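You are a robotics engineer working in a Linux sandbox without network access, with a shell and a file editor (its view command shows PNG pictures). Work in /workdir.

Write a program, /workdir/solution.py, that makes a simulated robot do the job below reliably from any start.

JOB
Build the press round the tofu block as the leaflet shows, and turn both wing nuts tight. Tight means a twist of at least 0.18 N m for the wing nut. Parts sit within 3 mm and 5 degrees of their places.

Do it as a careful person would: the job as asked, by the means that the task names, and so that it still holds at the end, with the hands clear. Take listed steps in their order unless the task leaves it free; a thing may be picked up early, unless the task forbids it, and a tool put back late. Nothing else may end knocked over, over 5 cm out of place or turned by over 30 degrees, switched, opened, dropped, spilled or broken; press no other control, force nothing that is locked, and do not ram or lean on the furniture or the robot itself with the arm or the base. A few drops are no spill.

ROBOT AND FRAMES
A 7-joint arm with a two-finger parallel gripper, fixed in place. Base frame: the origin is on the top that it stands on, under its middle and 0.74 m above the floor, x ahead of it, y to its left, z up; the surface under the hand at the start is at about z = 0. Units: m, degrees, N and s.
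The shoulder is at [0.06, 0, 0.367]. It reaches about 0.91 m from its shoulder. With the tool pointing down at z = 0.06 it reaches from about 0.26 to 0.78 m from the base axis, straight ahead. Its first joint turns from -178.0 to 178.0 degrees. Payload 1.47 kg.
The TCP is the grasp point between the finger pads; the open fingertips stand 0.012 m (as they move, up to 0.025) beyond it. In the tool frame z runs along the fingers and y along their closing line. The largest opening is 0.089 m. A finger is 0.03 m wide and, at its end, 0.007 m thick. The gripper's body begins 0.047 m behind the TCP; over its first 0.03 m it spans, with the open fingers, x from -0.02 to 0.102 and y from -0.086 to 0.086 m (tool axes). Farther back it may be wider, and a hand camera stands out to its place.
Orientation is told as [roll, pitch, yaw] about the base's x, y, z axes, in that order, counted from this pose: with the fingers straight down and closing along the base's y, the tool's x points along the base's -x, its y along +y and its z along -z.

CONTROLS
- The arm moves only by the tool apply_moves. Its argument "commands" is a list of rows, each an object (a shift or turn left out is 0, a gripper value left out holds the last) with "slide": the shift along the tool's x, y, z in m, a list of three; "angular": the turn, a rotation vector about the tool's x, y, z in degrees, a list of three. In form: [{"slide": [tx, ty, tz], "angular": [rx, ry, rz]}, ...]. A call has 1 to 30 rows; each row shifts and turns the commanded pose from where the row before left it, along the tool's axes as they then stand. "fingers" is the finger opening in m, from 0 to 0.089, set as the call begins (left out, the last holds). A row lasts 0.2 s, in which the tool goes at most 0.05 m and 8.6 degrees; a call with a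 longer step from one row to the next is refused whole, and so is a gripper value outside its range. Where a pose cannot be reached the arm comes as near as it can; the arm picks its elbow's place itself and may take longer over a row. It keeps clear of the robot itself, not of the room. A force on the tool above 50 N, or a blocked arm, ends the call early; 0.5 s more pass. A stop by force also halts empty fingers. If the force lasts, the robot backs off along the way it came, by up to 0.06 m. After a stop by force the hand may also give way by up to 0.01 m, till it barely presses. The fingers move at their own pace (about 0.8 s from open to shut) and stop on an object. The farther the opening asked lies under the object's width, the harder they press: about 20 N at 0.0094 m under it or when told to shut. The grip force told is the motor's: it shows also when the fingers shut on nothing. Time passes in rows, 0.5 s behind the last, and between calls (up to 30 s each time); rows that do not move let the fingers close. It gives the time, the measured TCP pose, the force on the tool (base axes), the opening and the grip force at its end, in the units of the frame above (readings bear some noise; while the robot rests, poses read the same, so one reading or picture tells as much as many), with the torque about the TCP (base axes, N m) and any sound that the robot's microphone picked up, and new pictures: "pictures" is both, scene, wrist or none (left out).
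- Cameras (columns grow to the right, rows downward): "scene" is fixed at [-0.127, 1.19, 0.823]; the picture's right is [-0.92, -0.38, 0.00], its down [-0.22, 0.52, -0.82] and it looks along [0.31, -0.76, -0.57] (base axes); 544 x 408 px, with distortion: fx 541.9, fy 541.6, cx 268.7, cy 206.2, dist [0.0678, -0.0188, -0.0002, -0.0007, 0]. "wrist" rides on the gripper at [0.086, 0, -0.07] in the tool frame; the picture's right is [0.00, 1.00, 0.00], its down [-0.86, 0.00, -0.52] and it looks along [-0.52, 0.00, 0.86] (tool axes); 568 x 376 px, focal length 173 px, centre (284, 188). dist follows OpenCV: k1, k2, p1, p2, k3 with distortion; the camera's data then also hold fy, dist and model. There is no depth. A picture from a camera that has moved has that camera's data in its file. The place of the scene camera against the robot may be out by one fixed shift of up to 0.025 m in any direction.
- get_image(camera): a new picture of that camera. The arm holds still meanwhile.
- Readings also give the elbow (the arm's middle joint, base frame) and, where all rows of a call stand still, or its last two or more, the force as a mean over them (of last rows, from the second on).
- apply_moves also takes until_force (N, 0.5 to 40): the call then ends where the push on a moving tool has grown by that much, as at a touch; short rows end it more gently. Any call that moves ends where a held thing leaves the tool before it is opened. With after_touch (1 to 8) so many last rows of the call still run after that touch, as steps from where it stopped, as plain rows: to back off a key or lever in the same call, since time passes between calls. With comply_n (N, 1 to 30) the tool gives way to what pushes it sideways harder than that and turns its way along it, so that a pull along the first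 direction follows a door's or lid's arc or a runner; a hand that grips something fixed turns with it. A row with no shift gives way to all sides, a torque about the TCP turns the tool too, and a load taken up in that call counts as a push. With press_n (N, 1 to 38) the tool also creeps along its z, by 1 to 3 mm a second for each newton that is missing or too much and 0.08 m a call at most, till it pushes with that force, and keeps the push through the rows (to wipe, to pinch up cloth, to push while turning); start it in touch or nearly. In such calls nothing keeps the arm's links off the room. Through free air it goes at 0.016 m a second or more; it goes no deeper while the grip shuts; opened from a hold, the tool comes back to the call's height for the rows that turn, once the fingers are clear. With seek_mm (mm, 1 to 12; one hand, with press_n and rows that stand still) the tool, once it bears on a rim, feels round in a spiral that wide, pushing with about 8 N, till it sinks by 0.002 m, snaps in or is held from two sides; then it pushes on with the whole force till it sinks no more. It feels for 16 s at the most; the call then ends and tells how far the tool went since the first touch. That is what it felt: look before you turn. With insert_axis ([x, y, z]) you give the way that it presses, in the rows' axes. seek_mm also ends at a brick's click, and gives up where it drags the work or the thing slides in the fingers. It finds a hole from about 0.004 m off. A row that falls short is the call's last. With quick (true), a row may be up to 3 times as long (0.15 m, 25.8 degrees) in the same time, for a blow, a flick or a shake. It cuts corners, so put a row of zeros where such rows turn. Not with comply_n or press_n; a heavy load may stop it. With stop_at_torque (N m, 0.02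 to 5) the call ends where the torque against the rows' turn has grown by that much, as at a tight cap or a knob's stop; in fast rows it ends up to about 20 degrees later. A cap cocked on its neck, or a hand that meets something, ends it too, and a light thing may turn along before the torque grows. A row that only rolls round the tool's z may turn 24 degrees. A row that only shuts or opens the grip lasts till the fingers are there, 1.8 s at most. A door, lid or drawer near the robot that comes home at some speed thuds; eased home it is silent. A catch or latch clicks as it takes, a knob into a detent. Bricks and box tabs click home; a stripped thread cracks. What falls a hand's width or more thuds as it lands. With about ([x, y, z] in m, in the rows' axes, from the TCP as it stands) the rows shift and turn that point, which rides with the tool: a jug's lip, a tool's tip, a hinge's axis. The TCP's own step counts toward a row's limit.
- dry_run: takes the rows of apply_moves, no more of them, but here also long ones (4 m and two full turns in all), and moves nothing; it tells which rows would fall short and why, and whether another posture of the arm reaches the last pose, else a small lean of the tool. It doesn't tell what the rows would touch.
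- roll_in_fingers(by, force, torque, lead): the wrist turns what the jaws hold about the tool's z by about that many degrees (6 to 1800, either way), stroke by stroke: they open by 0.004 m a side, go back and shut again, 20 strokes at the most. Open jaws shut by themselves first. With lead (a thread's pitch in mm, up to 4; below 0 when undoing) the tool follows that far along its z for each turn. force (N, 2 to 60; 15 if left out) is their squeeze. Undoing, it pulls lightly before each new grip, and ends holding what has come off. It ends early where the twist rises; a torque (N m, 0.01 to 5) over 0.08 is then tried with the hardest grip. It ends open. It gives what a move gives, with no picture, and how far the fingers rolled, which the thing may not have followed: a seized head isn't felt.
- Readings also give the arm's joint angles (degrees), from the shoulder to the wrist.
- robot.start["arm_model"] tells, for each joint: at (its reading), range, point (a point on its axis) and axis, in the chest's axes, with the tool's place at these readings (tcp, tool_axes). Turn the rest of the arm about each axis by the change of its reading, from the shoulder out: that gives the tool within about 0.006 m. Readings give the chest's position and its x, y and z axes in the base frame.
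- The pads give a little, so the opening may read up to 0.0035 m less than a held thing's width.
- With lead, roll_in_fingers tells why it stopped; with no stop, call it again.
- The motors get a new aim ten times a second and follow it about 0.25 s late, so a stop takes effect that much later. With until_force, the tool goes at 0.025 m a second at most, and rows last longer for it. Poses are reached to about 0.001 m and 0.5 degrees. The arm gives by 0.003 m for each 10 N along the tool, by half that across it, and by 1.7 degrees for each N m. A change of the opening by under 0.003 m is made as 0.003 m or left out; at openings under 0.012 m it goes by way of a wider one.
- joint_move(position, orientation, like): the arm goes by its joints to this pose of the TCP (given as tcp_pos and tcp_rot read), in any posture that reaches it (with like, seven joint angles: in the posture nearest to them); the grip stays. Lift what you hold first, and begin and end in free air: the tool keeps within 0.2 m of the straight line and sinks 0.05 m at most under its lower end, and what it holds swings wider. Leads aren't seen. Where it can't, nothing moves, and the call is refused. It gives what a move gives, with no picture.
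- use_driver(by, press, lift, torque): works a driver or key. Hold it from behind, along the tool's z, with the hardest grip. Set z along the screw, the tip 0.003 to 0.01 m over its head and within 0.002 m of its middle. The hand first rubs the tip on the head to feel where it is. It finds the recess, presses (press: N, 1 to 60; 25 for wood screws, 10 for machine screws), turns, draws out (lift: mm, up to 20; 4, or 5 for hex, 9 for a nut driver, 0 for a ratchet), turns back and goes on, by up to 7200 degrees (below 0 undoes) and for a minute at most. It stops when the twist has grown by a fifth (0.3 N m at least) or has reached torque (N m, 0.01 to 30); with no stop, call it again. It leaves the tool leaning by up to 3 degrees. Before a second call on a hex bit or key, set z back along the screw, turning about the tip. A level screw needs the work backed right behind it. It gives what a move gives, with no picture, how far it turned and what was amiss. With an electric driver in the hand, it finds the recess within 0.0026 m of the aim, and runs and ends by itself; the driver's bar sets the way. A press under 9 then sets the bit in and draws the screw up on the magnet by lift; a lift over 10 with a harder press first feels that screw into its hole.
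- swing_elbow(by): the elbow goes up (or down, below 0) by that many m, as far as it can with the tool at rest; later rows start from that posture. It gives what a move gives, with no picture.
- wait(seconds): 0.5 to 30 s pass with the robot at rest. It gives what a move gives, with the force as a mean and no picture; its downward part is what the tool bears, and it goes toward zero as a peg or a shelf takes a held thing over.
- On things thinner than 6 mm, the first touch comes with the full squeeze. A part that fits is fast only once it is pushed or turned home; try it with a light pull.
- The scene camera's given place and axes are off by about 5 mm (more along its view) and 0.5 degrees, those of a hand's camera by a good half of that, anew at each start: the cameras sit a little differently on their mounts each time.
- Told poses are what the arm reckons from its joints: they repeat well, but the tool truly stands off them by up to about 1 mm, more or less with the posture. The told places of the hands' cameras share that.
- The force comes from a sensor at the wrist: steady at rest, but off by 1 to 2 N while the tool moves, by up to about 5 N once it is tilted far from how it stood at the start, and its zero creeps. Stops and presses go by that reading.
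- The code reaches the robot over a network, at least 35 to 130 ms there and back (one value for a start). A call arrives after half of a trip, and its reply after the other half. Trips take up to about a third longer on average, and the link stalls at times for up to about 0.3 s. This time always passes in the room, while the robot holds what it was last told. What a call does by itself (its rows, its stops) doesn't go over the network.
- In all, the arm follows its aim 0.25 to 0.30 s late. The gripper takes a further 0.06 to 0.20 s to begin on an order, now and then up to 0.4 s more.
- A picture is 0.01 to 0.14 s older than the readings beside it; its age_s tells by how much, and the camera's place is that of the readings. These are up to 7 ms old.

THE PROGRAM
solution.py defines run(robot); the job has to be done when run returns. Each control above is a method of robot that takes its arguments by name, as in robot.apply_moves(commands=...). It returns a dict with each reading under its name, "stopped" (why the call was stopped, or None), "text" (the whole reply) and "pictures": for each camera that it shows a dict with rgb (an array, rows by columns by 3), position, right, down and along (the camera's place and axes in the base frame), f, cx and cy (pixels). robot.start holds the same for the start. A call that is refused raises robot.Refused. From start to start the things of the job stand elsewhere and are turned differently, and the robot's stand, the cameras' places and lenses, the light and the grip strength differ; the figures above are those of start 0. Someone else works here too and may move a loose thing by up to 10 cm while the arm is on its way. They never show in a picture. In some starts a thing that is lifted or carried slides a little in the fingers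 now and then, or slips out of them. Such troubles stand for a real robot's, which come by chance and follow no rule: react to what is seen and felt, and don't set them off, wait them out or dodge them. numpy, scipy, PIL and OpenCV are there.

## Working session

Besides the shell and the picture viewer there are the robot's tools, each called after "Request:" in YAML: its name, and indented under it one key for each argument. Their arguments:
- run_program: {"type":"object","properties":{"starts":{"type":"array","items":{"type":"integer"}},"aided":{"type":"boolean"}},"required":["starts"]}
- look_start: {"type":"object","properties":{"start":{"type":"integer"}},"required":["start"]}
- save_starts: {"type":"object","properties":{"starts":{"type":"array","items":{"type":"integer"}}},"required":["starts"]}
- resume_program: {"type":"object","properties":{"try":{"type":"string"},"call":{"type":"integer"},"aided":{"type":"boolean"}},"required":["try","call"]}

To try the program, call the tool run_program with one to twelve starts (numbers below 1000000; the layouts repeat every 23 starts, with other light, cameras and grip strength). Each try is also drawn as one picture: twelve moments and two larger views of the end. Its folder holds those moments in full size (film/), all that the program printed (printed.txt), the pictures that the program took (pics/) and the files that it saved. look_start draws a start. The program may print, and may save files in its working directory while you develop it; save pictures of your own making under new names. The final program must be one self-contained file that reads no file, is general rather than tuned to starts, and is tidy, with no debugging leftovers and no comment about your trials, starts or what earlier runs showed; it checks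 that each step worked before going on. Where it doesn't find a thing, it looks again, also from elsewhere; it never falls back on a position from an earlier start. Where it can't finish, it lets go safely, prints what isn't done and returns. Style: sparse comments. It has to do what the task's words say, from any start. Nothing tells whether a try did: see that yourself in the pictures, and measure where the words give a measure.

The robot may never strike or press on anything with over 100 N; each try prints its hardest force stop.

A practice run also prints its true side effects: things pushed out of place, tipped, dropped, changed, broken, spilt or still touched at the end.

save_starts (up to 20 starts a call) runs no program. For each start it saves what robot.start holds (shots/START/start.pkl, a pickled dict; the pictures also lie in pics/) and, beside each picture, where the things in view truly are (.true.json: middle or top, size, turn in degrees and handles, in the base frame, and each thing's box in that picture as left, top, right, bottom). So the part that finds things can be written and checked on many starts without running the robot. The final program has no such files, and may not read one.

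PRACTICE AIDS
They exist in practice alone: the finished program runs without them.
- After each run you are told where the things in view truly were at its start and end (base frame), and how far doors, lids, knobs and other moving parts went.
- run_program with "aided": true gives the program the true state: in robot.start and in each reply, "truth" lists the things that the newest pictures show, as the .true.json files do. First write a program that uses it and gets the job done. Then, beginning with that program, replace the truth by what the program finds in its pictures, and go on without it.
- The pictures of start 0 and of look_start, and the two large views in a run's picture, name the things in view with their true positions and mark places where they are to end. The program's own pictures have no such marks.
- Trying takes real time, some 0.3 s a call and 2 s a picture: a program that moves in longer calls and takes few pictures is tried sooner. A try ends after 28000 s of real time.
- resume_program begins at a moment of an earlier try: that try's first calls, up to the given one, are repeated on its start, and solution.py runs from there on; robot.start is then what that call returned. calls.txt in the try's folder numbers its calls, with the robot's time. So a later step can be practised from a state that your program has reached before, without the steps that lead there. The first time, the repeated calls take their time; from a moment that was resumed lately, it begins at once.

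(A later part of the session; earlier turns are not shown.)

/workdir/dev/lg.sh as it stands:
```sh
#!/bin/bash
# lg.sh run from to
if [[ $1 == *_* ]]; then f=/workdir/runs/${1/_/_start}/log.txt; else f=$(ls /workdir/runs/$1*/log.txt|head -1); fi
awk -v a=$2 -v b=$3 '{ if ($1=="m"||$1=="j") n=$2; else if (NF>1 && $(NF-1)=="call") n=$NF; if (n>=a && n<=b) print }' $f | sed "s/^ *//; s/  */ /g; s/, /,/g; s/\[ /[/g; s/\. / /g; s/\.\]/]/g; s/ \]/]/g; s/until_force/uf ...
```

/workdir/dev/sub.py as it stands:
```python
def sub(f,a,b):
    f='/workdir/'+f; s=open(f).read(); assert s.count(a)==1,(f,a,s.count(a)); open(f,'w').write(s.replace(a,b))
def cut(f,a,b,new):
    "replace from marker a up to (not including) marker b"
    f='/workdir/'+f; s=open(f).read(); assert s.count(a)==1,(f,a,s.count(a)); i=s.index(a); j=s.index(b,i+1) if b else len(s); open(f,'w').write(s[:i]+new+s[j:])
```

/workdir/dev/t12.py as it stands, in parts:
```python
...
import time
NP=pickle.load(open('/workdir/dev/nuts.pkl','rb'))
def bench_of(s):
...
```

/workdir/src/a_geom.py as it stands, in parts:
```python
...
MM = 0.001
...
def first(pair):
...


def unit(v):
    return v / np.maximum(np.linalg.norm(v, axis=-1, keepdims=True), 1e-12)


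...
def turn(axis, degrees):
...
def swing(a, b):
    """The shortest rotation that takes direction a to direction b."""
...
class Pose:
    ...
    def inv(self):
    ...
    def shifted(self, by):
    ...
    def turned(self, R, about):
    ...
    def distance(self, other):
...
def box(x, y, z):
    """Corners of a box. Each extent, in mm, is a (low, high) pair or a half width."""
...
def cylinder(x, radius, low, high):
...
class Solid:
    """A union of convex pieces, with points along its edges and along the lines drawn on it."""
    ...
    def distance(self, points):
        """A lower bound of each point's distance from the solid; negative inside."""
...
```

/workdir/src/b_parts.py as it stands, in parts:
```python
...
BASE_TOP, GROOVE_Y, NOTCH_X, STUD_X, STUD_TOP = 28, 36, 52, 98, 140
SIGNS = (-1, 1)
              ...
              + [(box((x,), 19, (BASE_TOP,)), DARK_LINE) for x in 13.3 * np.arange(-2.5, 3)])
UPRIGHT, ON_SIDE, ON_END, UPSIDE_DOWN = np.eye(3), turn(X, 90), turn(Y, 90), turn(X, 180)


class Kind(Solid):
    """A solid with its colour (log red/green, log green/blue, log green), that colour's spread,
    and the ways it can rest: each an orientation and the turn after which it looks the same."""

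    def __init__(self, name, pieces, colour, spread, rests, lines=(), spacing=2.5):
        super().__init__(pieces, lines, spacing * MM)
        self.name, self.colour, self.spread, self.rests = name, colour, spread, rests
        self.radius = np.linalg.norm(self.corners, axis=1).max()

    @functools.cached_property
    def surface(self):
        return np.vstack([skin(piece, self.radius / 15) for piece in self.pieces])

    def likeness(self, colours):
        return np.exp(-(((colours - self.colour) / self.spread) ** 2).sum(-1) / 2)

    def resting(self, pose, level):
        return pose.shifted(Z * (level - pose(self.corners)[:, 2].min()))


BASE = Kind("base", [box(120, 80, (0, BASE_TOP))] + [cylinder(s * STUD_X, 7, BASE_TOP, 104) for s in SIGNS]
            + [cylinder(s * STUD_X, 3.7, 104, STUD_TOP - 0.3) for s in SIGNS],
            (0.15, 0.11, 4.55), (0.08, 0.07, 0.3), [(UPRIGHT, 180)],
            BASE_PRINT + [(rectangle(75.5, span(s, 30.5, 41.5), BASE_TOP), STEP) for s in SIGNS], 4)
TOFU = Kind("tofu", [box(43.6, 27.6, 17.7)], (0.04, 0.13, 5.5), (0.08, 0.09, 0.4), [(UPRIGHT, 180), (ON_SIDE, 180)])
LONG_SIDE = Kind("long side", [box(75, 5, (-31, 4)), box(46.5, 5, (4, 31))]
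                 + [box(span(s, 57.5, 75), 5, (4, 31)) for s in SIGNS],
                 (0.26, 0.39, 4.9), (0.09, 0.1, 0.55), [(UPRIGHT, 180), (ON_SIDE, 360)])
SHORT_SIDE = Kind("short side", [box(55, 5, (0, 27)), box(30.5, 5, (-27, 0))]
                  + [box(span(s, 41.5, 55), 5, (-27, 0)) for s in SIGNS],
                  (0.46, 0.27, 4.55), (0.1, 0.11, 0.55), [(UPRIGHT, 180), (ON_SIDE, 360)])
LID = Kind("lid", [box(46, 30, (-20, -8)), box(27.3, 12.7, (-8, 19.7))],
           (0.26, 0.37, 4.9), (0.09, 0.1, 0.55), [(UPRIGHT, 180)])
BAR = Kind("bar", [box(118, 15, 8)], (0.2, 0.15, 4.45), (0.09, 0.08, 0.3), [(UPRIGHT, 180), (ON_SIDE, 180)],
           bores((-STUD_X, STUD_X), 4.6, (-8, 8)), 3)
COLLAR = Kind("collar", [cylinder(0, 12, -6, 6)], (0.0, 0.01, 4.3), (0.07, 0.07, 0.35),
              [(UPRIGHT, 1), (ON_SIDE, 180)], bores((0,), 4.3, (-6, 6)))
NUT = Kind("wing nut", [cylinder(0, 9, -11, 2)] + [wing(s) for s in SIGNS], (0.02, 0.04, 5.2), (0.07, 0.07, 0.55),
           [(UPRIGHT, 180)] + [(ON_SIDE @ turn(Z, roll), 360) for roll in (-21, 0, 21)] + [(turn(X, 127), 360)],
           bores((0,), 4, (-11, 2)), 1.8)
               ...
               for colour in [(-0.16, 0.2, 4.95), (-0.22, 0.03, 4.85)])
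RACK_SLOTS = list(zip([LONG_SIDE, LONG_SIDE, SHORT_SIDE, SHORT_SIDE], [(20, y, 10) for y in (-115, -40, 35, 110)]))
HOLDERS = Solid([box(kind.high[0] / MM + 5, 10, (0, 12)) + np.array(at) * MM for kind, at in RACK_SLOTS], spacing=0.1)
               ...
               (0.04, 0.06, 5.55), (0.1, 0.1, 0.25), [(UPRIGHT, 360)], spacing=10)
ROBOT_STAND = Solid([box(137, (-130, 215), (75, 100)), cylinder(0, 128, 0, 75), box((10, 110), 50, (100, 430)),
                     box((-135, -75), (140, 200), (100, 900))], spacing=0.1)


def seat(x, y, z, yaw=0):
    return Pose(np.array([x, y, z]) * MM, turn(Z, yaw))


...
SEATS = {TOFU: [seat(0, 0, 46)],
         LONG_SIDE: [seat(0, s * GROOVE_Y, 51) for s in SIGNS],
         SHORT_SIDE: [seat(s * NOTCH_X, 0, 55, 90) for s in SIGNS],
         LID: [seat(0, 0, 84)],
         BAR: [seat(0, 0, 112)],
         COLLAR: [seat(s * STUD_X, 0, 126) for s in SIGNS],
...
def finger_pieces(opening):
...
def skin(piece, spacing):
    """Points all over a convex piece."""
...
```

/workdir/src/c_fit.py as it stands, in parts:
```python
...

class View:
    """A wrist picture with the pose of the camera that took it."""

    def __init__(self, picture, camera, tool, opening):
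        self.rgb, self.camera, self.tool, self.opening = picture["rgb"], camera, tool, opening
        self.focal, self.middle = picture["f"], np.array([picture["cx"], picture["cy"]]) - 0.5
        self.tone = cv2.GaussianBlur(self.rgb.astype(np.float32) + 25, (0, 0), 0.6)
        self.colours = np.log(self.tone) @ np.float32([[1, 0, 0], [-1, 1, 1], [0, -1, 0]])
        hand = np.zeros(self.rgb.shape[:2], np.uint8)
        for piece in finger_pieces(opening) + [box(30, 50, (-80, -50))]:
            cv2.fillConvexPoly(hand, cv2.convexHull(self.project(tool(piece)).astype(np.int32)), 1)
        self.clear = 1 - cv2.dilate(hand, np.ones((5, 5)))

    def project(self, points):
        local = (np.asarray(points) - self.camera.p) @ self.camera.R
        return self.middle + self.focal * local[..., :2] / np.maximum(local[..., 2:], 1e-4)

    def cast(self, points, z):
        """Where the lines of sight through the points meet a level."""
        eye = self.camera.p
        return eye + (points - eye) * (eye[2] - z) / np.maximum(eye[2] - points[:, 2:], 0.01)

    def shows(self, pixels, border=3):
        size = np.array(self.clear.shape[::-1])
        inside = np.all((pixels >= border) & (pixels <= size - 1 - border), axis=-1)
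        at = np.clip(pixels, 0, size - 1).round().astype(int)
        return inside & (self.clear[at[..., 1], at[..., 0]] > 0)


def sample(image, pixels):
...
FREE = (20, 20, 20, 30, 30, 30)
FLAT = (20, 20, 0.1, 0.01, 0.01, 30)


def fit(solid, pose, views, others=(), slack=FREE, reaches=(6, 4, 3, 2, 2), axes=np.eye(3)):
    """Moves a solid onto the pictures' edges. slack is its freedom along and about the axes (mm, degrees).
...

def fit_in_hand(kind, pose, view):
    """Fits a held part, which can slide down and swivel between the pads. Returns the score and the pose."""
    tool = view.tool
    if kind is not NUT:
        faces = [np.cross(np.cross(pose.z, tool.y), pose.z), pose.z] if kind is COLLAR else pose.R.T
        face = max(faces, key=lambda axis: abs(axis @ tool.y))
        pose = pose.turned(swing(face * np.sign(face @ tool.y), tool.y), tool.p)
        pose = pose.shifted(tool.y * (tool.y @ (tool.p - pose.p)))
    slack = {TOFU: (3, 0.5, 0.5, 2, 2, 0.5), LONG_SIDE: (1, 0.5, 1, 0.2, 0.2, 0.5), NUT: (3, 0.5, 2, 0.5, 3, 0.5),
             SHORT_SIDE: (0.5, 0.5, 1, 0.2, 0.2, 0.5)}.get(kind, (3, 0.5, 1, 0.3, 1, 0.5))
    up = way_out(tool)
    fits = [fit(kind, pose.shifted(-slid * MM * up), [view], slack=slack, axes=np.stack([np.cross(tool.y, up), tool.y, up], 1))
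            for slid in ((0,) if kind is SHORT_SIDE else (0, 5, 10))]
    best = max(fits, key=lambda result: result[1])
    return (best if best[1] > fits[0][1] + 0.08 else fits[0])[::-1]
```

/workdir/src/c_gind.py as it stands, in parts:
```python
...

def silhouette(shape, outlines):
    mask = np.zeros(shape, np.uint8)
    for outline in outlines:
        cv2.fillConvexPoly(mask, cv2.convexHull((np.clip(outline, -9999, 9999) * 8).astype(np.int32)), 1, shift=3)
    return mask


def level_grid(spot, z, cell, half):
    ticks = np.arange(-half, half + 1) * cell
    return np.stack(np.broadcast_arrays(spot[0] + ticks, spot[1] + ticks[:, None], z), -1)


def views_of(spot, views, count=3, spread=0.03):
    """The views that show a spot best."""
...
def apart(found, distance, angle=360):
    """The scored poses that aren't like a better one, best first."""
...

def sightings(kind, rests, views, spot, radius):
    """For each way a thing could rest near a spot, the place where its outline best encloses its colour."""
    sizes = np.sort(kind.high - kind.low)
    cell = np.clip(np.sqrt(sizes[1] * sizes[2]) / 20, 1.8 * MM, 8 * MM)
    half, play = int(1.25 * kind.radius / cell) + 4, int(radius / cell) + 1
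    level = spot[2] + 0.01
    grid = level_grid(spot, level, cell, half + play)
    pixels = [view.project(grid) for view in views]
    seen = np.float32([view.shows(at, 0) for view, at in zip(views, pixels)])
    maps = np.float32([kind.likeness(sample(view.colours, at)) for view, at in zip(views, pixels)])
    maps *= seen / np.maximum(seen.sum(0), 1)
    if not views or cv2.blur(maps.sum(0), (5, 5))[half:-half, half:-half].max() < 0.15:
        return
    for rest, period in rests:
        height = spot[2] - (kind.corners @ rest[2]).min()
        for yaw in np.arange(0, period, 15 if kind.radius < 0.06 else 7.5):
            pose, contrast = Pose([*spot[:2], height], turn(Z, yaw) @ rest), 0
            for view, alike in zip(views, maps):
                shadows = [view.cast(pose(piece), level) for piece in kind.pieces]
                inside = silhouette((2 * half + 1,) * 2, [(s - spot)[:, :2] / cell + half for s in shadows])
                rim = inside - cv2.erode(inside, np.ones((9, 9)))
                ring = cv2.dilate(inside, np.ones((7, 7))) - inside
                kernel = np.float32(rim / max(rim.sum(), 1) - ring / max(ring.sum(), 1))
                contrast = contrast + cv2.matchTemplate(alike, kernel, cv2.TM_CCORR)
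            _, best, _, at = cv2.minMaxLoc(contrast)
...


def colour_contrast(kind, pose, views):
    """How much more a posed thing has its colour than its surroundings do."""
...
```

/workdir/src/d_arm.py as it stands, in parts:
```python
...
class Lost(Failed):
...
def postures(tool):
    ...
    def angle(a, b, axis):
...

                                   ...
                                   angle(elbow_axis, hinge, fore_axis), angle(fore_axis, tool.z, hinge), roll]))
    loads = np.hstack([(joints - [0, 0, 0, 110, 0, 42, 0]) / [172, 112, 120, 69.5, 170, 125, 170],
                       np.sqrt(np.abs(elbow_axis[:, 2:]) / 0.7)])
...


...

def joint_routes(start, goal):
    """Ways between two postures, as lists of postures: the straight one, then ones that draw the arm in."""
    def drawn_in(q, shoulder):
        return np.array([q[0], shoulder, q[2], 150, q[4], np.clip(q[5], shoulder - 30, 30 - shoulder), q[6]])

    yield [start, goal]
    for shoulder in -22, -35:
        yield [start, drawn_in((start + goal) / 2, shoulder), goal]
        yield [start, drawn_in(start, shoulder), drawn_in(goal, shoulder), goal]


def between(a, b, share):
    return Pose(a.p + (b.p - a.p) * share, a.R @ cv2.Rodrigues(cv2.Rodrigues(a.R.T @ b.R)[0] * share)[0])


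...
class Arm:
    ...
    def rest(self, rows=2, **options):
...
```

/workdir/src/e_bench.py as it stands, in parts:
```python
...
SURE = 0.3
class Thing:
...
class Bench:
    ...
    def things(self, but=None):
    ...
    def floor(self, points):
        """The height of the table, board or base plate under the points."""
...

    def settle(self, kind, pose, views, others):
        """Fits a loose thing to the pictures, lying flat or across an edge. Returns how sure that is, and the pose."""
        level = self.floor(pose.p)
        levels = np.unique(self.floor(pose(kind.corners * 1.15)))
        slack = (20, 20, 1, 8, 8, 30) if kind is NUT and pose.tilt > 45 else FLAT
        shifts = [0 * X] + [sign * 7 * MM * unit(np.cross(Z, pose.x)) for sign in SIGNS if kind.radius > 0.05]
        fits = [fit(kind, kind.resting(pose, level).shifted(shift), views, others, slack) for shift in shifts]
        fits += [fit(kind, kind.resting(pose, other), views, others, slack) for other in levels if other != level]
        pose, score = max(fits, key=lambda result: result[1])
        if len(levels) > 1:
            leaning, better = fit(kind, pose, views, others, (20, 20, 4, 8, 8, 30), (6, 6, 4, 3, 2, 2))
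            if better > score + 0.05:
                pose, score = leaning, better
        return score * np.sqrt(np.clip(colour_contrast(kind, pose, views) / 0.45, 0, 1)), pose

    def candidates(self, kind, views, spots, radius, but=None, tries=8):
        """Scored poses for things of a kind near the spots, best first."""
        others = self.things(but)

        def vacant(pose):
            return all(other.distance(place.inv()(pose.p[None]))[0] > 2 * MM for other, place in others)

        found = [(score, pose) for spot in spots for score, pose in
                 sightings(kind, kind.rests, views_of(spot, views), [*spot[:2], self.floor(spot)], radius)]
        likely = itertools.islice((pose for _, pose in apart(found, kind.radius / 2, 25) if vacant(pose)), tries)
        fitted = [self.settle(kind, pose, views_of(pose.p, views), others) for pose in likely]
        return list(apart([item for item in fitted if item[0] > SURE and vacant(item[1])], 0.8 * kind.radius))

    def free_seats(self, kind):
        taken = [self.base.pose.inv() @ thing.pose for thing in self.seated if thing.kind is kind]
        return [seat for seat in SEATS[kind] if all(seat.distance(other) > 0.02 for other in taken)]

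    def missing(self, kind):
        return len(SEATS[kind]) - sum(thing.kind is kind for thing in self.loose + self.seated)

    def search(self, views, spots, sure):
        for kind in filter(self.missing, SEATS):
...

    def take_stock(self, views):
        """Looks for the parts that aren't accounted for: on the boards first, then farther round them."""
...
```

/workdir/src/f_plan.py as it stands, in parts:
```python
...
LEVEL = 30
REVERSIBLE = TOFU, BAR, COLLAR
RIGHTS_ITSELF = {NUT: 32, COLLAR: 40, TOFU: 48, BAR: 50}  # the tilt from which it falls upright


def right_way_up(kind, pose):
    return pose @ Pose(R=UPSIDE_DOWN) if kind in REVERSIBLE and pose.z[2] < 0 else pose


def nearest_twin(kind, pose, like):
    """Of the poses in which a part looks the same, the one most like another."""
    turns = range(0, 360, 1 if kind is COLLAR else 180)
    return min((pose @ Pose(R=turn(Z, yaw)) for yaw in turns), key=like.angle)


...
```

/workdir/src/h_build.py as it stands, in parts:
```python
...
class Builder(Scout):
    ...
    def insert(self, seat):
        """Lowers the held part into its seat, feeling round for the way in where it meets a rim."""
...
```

View /workdir/tmp/n.png

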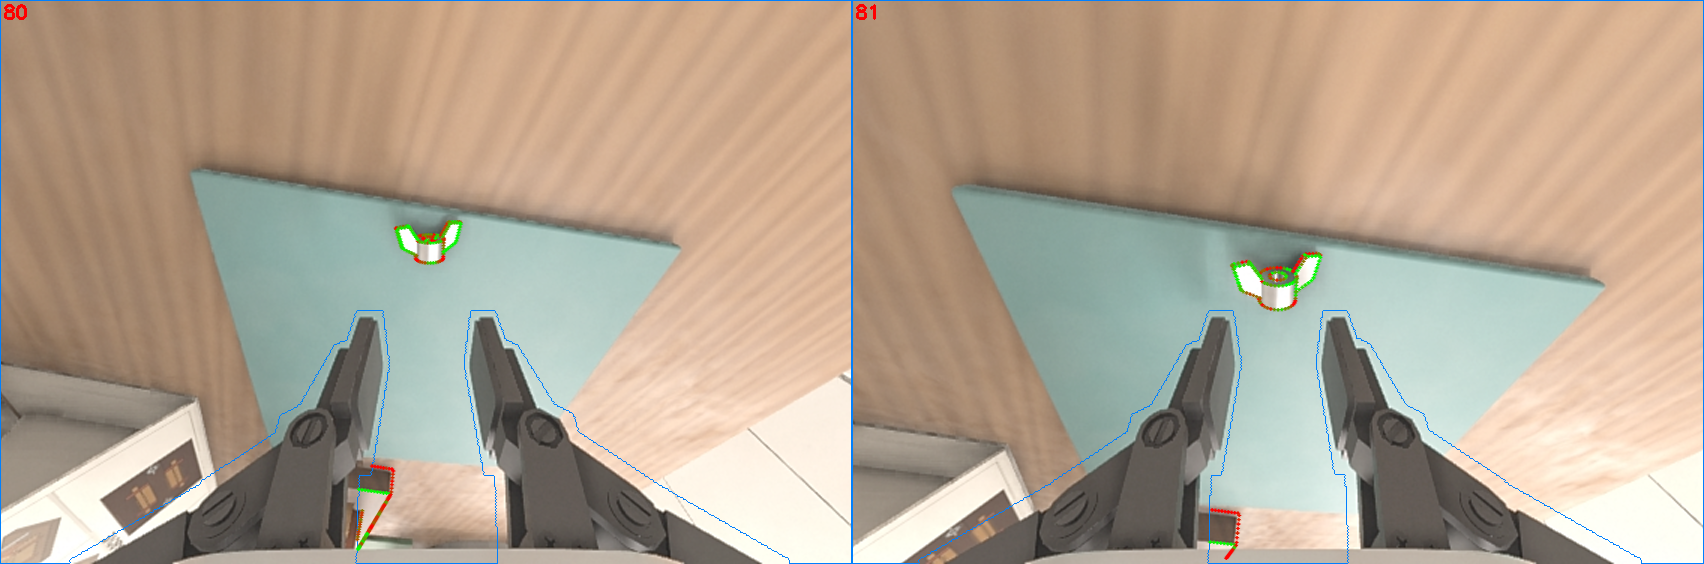

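```bash
cd /workdir; dev/lg.sh 025_3 246 264 185 | grep -v '^> \|= sight'; dev/lg.sh 025_7 196 206 185 | grep  '^= [il]\|seek';  dev/lg.sh 025_6 131 141 185 | grep  '^= [ilc]\|seek\|row'; dev/lg.sh 025_2 103 113 185 | grep  '^= [ilc]\|seek\|row'
```

```text
m 247 10 [3.1 -5.8 45] {uf: 6} [491.4 -21.7 72.5] [9.5,-2.8,105.4] w 43.9 g 0.1 F [0.3,0.1,0.6] T [-0.01,0.04,0.0] 
= recognise 0.337 bar [486.9 -31.2 15.4] rpy [1.5 -1.7 105.6] TRUE d [2.9 -9.2 -0.6] yaw 105.0 tilt 10 v65
m 249 3 [8.9 4.4 6.1] {fingers: 0.044} [489 -30.9 66.8] [1.6,-1.9,105.7] w 43.9 g 0.1 F [0.6,0.1,0.4] T [0.0,0.09,-0.01] 
m 250 16 [0.9 0.1 30.4] {uf: 4} [488.4 -31.1 36] [1.7,-1.9,105.7] w 43.9 g 0.1 F [0.2,0.1,0.4] T [0.0,0.03,-0.01] 
m 251 10 [0.2 -0.2 7] {uf: 3} [488.3 -30.9 33.5] [1.7,-1.9,105.7] w 43.9 g 0.1 F [0.2,0.3,0.7] T [0.02,0.04,-0.01] stopped in row 8 F
m 252 1 [0 0 -0.7] {} [488.2 -31.3 34.4] [1.7,-1.9,105.7] w 43.9 g 0.1 F [0.2,0.1,0.1] T [-0.01,0.04,-0.01] 
m 253 1 [0 0 0] {fingers: 0.016} [488.3 -31.4 35.8] [1.5,-1.6,105.6] w 31.0 g 27.8 F [-1.3,-1.3,3.9] T [-0.04,0.15,0.01] 
m 254 5 [-0.5 0.4 -16] {} [487.7 -31.2 49.9] [1.3,-1.7,105.6] w 31.0 g 27.6 F [0.5,0.0,-0.6] T [0.01,0.08,-0.01] 
= inspect_grip 0.6842 vs grasp [0.3 -1 -0.5] rpy [0 -0.5 0.4] TRUE d [2.9 -9.2 -0.3] yaw 106.0 tilt 7 v66
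m 256 10 [-5.1 4.3 -168] {} [487.2 -31.3 218.6] [1.3,-1.7,105.6] w 31.0 g 27.9 F [0.4,0.0,-0.6] T [0.0,0.05,-0.01] 
j 257 [295 321 213] [53 -4 0 142 1 41 -34] [-6 -0 6 0 1 -0 -0] w 31.0 g 27.9 
= inspect_grip 0.6528 vs grasp [0.3 -0.6 0] rpy [0 -0.6 0.4] TRUE d [0.3 8.6 0.5] yaw -93.0 tilt 5 v67
= locate_base 0.8131 [294.6 320.9 0] rpy [-0 0 87.5] TRUE d [0.6 -0.1 -70] yaw -93.0 tilt 0
m 259 1 [0.2 -0.3 10] {} [295.7 321.3 203.3] [0.1,0.6,-93.1] w 31.0 g 27.7 F [0.2,0.1,-0.2] T [0.01,0.04,-0.01] 
m 260 6 [-0.3 0 28.5] {uf: 5} [295.1 321.1 174.2] [0.1,0.6,-93.1] w 31.0 g 27.8 F [0.2,0.1,-0.5] T [0.01,0.03,0.0] 
= inspect_grip 0.6461 vs grasp [0.2 -0.6 -0.8] rpy [0 -1.1 0.5] TRUE d [0.6 8.2 -1.2] yaw -93.0 tilt 5 v68
= locate_base 0.7855 [294.7 320.6 -0] rpy [-0 0 87.5] TRUE d [0.7 -0.4 -70] yaw -93.0 tilt 0
m 262 1 [-0.5 0.1 0.5] {} [295.3 321 174.5] [0.0,1.1,-93.1] w 31.0 g 28.1 F [0.6,-0.1,-0.2] T [0.04,0.09,0.0] 
m 263 12 [-0.2 0 9.1] {uf: 3.5} [295.9 321.2 167.4] [0.0,1.1,-93.1] w 30.2 g 28.3 F [0.4,-0.2,0.7] T [-0.01,0.06,-0.01] stopped in row 12 F
m 264 2 [0 0 0] {press_n: 6,seek_mm: 4} [295.1 320.4 165.1] [0.3,1.3,-92.7] w 29.9 g 28.1 F [1.3,-1.6,7.6] T [-0.2,0.06,-0.05] uch: [-0.0008,-0.0005,-0.0022]
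= inspect_grip 0.8396 vs grasp [-0.6 -0.1 -0.9] rpy [0 0 -0.3] TRUE d [-0.2 -0.1 -1.1] yaw 16.0 tilt 4 v53
= inspect_grip 0.7893 vs grasp [0.4 0.1 -0.4] rpy [0 0.1 -0.3] TRUE d [-0.4 -0.6 -0.2] yaw -90.0 tilt 1 v54
= locate_base 0.4411 [337.8 -216.6 -0] rpy [0 -0 89.7] TRUE d [-0.2 0.4 -70] yaw -90.0 tilt 0
= inspect_grip 0.7822 vs grasp [0.6 -0.1 -0.4] rpy [0.1 0.2 -0.3] TRUE d [-0.3 -1.2 0] yaw -90.0 tilt 1 v55
= locate_base 0.4704 [338 -216.6 -0] rpy [0 -0 89.6] TRUE d [-0 0.4 -70] yaw -90.0 tilt 0
= inspect_grip 0.7205 vs grasp [0.5 0.2 0.3] rpy [-0 -0 0.9] TRUE d [-0.3 0.2 0.3] yaw -108.0 tilt 0 v36
= locate_base 0.4321 [306.2 284.1 -0] rpy [0 -0 162.7] TRUE d [0.2 -1.9 -70] yaw -18.0 tilt 0
= inspect_grip 0.8226 vs grasp [0.2 0.2 0.1] rpy [-0 -0 0.8] TRUE d [0.5 0.2 0.1] yaw -108.0 tilt 0 v37
= locate_base 0.5107 [306.2 285.1 -0] rpy [0 -0 163.1] TRUE d [0.2 -0.9 -70] yaw -18.0 tilt 0
m 139 30 [-15.1 0 41.3] {uf: 3.5} [354.2 265.8 121] [0.0,19.9,-107.7] w 10.0 g 21.0 F [-0.3,-0.1,-0.1] T [0.04,-0.06,-0.01] stopped in row 20 F
m 140 2 [0 0 0] {press_n: 6,seek_mm: 4} [353.8 264.5 94.5] [0.1,20.7,-107.8] w 10.0 g 20.7 F [0.4,1.2,6.1] T [-0.05,-0.03,-0.04] uch: [-0.0007,-0.0014,-0.0012]
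m 106 2 [0 0 2.8] {uf: 3.5} [493.7 43.5 99.1] [-0.1,0.0,-135.2] w 9.9 g 28.0 F [-0.2,-0.3,-1.2] T [0.03,-0.02,0.01] stopped in row 2 F
m 107 2 [0 0 0] {press_n: 6,seek_mm: 4} [493.7 41.1 91.2] [-0.1,-0.8,-137.2] w 10.3 g 28.1 F [-3.9,-4.0,2.8] T [-0.06,0.03,0.54] t touch: [0.0,-0.0026,-0.0017]
```

```bash
cd /workdir; cp -r src tmp/src_025; cat > tmp/ed.py <<'E'
import sys; sys.path.insert(0,'/workdir/dev')
from sub import *
# ---- parts
f='src/b_parts.py'
sub(f,'''ROBOT_STAND = Solid([box(137, (-130, 215), (75, 100)), cylinder(0, 128, 0, 75), box((10, 110), 50, (100, 430)),
                     box((-135, -75), (140, 200), (100, 900))], spacing=0.1)''',
'''ROBOT_STAND = Solid([box(141, (-134, 219), (75, 100)), box((-23, 143), 36, (100, 430)), box((-5, 125), 80, (100, 430)),
                     box((-135, -75), (140, 200), (100, 900))], spacing=0.1)''')
cut(f,'    @functools.cached_property\n    def surface','    def likeness','''    @functools.cached_property
    def surface(self):
        return np.vstack([skin(piece, min(self.radius / 15, 2.5 * MM)) for piece in self.pieces])

    @functools.cached_property
    def twins(self):
        """The turns about its own axis after which it looks the same."""
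        return [turn(Z, yaw) for yaw in range(0, 360, self.rests[0][1])]

''')
sub(f,'''        return pose.shifted(Z * (level - pose(self.corners)[:, 2].min()))
''','''        return pose.shifted(Z * (level - pose(self.corners)[:, 2].min()))

    def levelled(self, pose):
        """The nearest pose in which it rests on level ground."""
        up = max((pose.R @ twin @ rest[2] for rest, _ in self.rests for twin in self.twins), key=lambda up: up[2])
        return pose.turned(swing(up, Z), pose.p)
''')
sub(f,'(0.26, 0.37, 4.9), (0.09, 0.1, 0.55), [(UPRIGHT, 180)])','(0.26, 0.37, 4.9), (0.09, 0.1, 0.55), [(UPRIGHT, 180)])')
sub(f,'RACK_SLOTS =','REVERSIBLE = TOFU, BAR, COLLAR\nRACK_SLOTS =')
sub(f,'''def seat(x, y, z, yaw=0):''','''def right_way_up(kind, pose):
    return pose @ Pose(R=UPSIDE_DOWN) if kind in REVERSIBLE and pose.z[2] < 0 else pose


def nearest_twin(kind, pose, like):
    return min((pose @ Pose(R=twin) for twin in kind.twins), key=like.angle)


def seat(x, y, z, yaw=0):''')
sub(f,'UPRIGHT, ON_SIDE, ON_END, UPSIDE_DOWN = np.eye(3), turn(X, 90), turn(Y, 90), turn(X, 180)\n',
'''UPRIGHT, ON_SIDE, UPSIDE_DOWN = np.eye(3), turn(X, 90), turn(X, 180)
TUMBLES = [(turn(Y, pitch) @ turn(X, roll), 360) for pitch in (0, -22, 22, -50, 50, -90, 90)
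           for roll in np.linspace(0, 180, 1 + round(6 * np.cos(np.radians(pitch))))]
''')
# ---- arm
f='src/d_arm.py'
sub(f,'(joints - [0, 0, 0, 110, 0, 42, 0]) / [172, 112, 120, 69.5, 170, 125, 170]','(joints - [0, 0, 0, 104.5, 0, 42, 0]) / [172, 112, 120, 64, 170, 125, 170]')
cut(f,'def joint_routes','def between','''def joint_routes(start, goal):
    """Ways between two postures, as lists of postures: the straight one, then ones that draw the arm in."""
    def drawn_in(share, shoulder):
        q = start + (goal - start) * share
        plumb = np.degrees(np.arctan(np.tan(np.radians(30 - shoulder)) * np.cos(np.radians(q[4]))))
        return np.array([q[0], shoulder, q[2], 150, q[4], plumb, q[6]])

    stations = [(0.5,), (0, 1), (0, 0.5, 1), (0, 0.25, 0.5, 0.75, 1)]
    return [[start, goal]] + [[start, *(drawn_in(share, shoulder) for share in shares), goal]
                              for shares in stations for shoulder in (-10, -22, -35)]


''')
# ---- fit
f='src/c_fit.py'
cut(f,'def fit_in_hand',None,'''def best_fit(solid, starts, views, *settings, **options):
    """The fit from the first of several poses, unless one from another is clearly better."""
    fits = [fit(solid, start, views, *settings, **options) for start in starts]
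    best = max(fits, key=second)
    return best if best[1] > fits[0][1] + 0.04 else fits[0]


def way_out(tool):
    """The steepest direction in which the pads slide off a part."""
    return unit(Z - tool.y * tool.y[2])


def fit_in_hand(kind, pose, view):
    """Fits a held part, which can slide down and swivel between the pads."""
    tool, up = view.tool, way_out(view.tool)
    across, slack = np.cross(tool.y, up), (3, 0.5, 2, 0.5, 3, 0.5)
    slides = [0 * up, -5 * up, -10 * up] + [sign * 7 * across for sign in SIGNS if kind is BAR]
    if kind is not NUT:
        faces = [np.cross(np.cross(pose.z, tool.y), pose.z), pose.z] if kind is COLLAR else pose.R.T
        face = max(faces, key=lambda axis: abs(axis @ tool.y))
        pose = pose.turned(swing(face * np.sign(face @ tool.y), tool.y), tool.p)
        pose, slack = pose.shifted(tool.y * (tool.y @ (tool.p - pose.p))), (3, 0.5, 1, 0.3, 1, 0.5)
    if kind is LONG_SIDE and abs(pose.y @ tool.y) > 0.9:
        slack = 1, 0.5, 1, 0.2, 0.2, 0.5
    if kind is SHORT_SIDE and abs(pose.y @ tool.y) > 0.9:
        slack, slides = (0.5, 0.5, 1, 0.2, 0.2, 0.5), slides[:1]
    starts = [pose.shifted(slide * MM) for slide in slides]
    return best_fit(kind, starts, [view], slack=slack, axes=np.stack([across, tool.y, up], 1))
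''')
sub('src/a_geom.py','def unit(v)','def second(pair):\n    return pair[1]\n\n\ndef unit(v)')
sub(f,'''    def shows(self, pixels, border=3):''','''    def covered(self, things):
        """A mask of the pixels that the things take up."""
        return silhouette(self.clear.shape, [self.project(pose(piece)) for kind, pose in things for piece in kind.pieces
                                             if self.camera.inv()(pose(piece))[:, 2].min() > 0])

    def shows(self, pixels, border=3):''')
sub(f,'''        hand = np.zeros(self.rgb.shape[:2], np.uint8)
        for piece in finger_pieces(opening) + [box(30, 50, (-80, -50))]:
            cv2.fillConvexPoly(hand, cv2.convexHull(self.project(tool(piece)).astype(np.int32)), 1)
        self.clear = 1 - cv2.dilate(hand, np.ones((5, 5)))
''','''        hand = [self.project(tool(piece)) for piece in finger_pieces(opening) + [box(30, 50, (-80, -50))]]
        self.clear = 1 - cv2.dilate(silhouette(self.rgb.shape[:2], hand), np.ones((5, 5)))
''')
g='src/c_gind.py'
s=open('/workdir/'+g).read(); i=s.index('def silhouette'); j=s.index('def level_grid'); sil=s[i:j]; sub(g,sil,'')
sub(f,'class View:',sil+'class View:')
sub(g,'def sightings(kind, rests, views, spot, radius):','def sightings(kind, rests, views, spot, radius, lookalikes=()):')
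sub(g,'''    maps = np.float32([kind.likeness(sample(view.colours, at)) for view, at in zip(views, pixels)])
''','''    maps = np.float32([kind.likeness(sample(view.colours, at)) * (1 - sample(view.covered(lookalikes), at))
                       for view, at in zip(views, pixels)])
''')
cut(g,'def colour_contrast',None,'''def colour_contrast(kind, pose, views, lookalikes):
    """How much more a posed thing has its colour than its surroundings do."""
    within, around = [], []
    for view in views:
        inside = view.covered([(kind, pose)])
        ring = cv2.dilate(inside, np.ones((7, 7))) & ~inside & ~view.covered(lookalikes)
        within += list(kind.likeness(view.colours[inside & view.clear > 0]))
        around += list(kind.likeness(view.colours[ring & view.clear > 0]))
    return np.mean(within) - np.mean(around) if within and around else 0.0


def lookalikes(kind, things):
    return [thing for thing in things if thing.kind in SEATS and kind.likeness(np.array(thing.kind.colour)) > 0.1]
''')
s=open('/workdir/'+g).read().replace('radius, lookalikes=()','radius, ignored=()').replace('views, lookalikes):','views, ignored):').replace('covered(lookalikes)','covered(ignored)'); open('/workdir/'+g,'w').write(s)
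# ---- bench
f='src/e_bench.py'
cut(f,'    def settle','    def free_seats','''    def settle(self, kind, pose, views, others):
        """Fits a loose thing to the pictures, lying flat or propped up. Returns how sure that is, and the pose."""
        def nearest_other(points):
            return min(other.distance(place.inv()(points)).min() for other, place in others)

        levels = sorted(set(self.floor(pose(kind.corners * 1.15))) | {float(self.floor(pose.p))},
                        key=lambda level: level != self.floor(pose.p))
        slack = (20, 20, 1, 8, 8, 30) if kind is NUT and pose.tilt > 45 else FLAT
        flat = kind.levelled(right_way_up(kind, pose))
        found, score = best_fit(kind, [kind.resting(flat, level) for level in levels], views, others, slack)
        if len(levels) > 1 or nearest_other(pose(kind.surface[::5])) < 0.01 or flat.tilt != round(pose.tilt, -1):
            propped, better = best_fit(kind, [pose, found], views, others, PROPPED, (6, 6, 4, 3, 2, 2))
            points = propped(kind.surface[::5])
            height = (points[:, 2] - self.floor(points)).min()
            if better > score + 0.05 and height > -0.012 and min(height, nearest_other(points)) < 6 * MM:
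                found, score, slack = propped, better, PROPPED
        for axis in (found.x, unit(np.cross(Z, found.x))) if kind.radius > 0.05 else ():
            starts = [found.shifted(step * MM * axis) for step in (0, -7, 7)]
            found, score = best_fit(kind, starts, views, others, slack, (4, 3, 2, 2))
        contrast = colour_contrast(kind, found, views, lookalikes(kind, others))
        return score * np.sqrt(np.clip(contrast / 0.45, 0, 1)), right_way_up(kind, found)

    def candidates(self, kind, rests, views, spots, radius, but=None, tries=8):
        """Scored poses for things of a kind near the spots, best first."""
        others = self.things(but)

        def vacant(pose):
            return all(other.distance(place.inv()(pose.p[None]))[0] > 2 * MM for other, place in others)

        found = [sighting for spot in spots for sighting in
                 sightings(kind, rests, views_of(spot, views), spot, radius, lookalikes(kind, others))]
        likely = itertools.islice((pose for _, pose in apart(found, kind.radius / 2, 25) if vacant(pose)), tries)
        fitted = [self.settle(kind, pose, views_of(pose.p, views), others) for pose in likely]
        return list(apart([item for item in fitted if item[0] > SURE and vacant(item[1])], 0.8 * kind.radius))

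''')
sub(f,'or flat.tilt != round(pose.tilt, -1):','or pose.angle(flat) > 20:')
sub(f,'''        flat = kind.levelled(right_way_up(kind, pose))
''','''        pose = right_way_up(kind, pose)
        flat = kind.levelled(pose)
''')
sub('src/c_fit.py','FLAT = (20, 20, 0.1, 0.01, 0.01, 30)','FLAT = (20, 20, 0.1, 0.01, 0.01, 30)\nPROPPED = (20, 20, 6, 10, 10, 30)')
cut(f,'    def search','    def take_stock','''    def on_floor(self, points):
        return np.column_stack([points[:, :2], self.floor(points)])

    def search(self, views, spots, sure):
        for kind in filter(self.missing, SEATS):
            found = self.candidates(kind, kind.rests, views, self.on_floor(spots), 0.06, tries=14 * self.missing(kind))
            self.loose += [Thing(kind, pose) for score, pose in found[:self.missing(kind)] if score > sure]

    def rummage(self, kind, views, spot, radius, but=None):
        """Scored poses for things of a kind that may lie any way up near a spot, or on top of the press."""
        spots = self.on_floor(level_grid(spot, 0, radius * 0.6, int(radius > 0.06)).reshape(-1, 3))
        found = self.candidates(kind, kind.rests, views, spots, min(radius, 0.06), but, 14)
        levels = [0.005]
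        if self.base.pose.distance(Pose(spot * [1, 1, 0])) < radius + 0.12:
            levels += [BASE_TOP * MM, *{round(thing.top / 0.02) * 0.02 for thing in self.seated}]
        for level in levels:
            found += self.candidates(kind, TUMBLES, views, [np.append(spot[:2], level)], radius, but, 14)
        return list(apart(found, 0.8 * kind.radius))

''')
E
python3 tmp/ed.py
```

```text
(no output)
```

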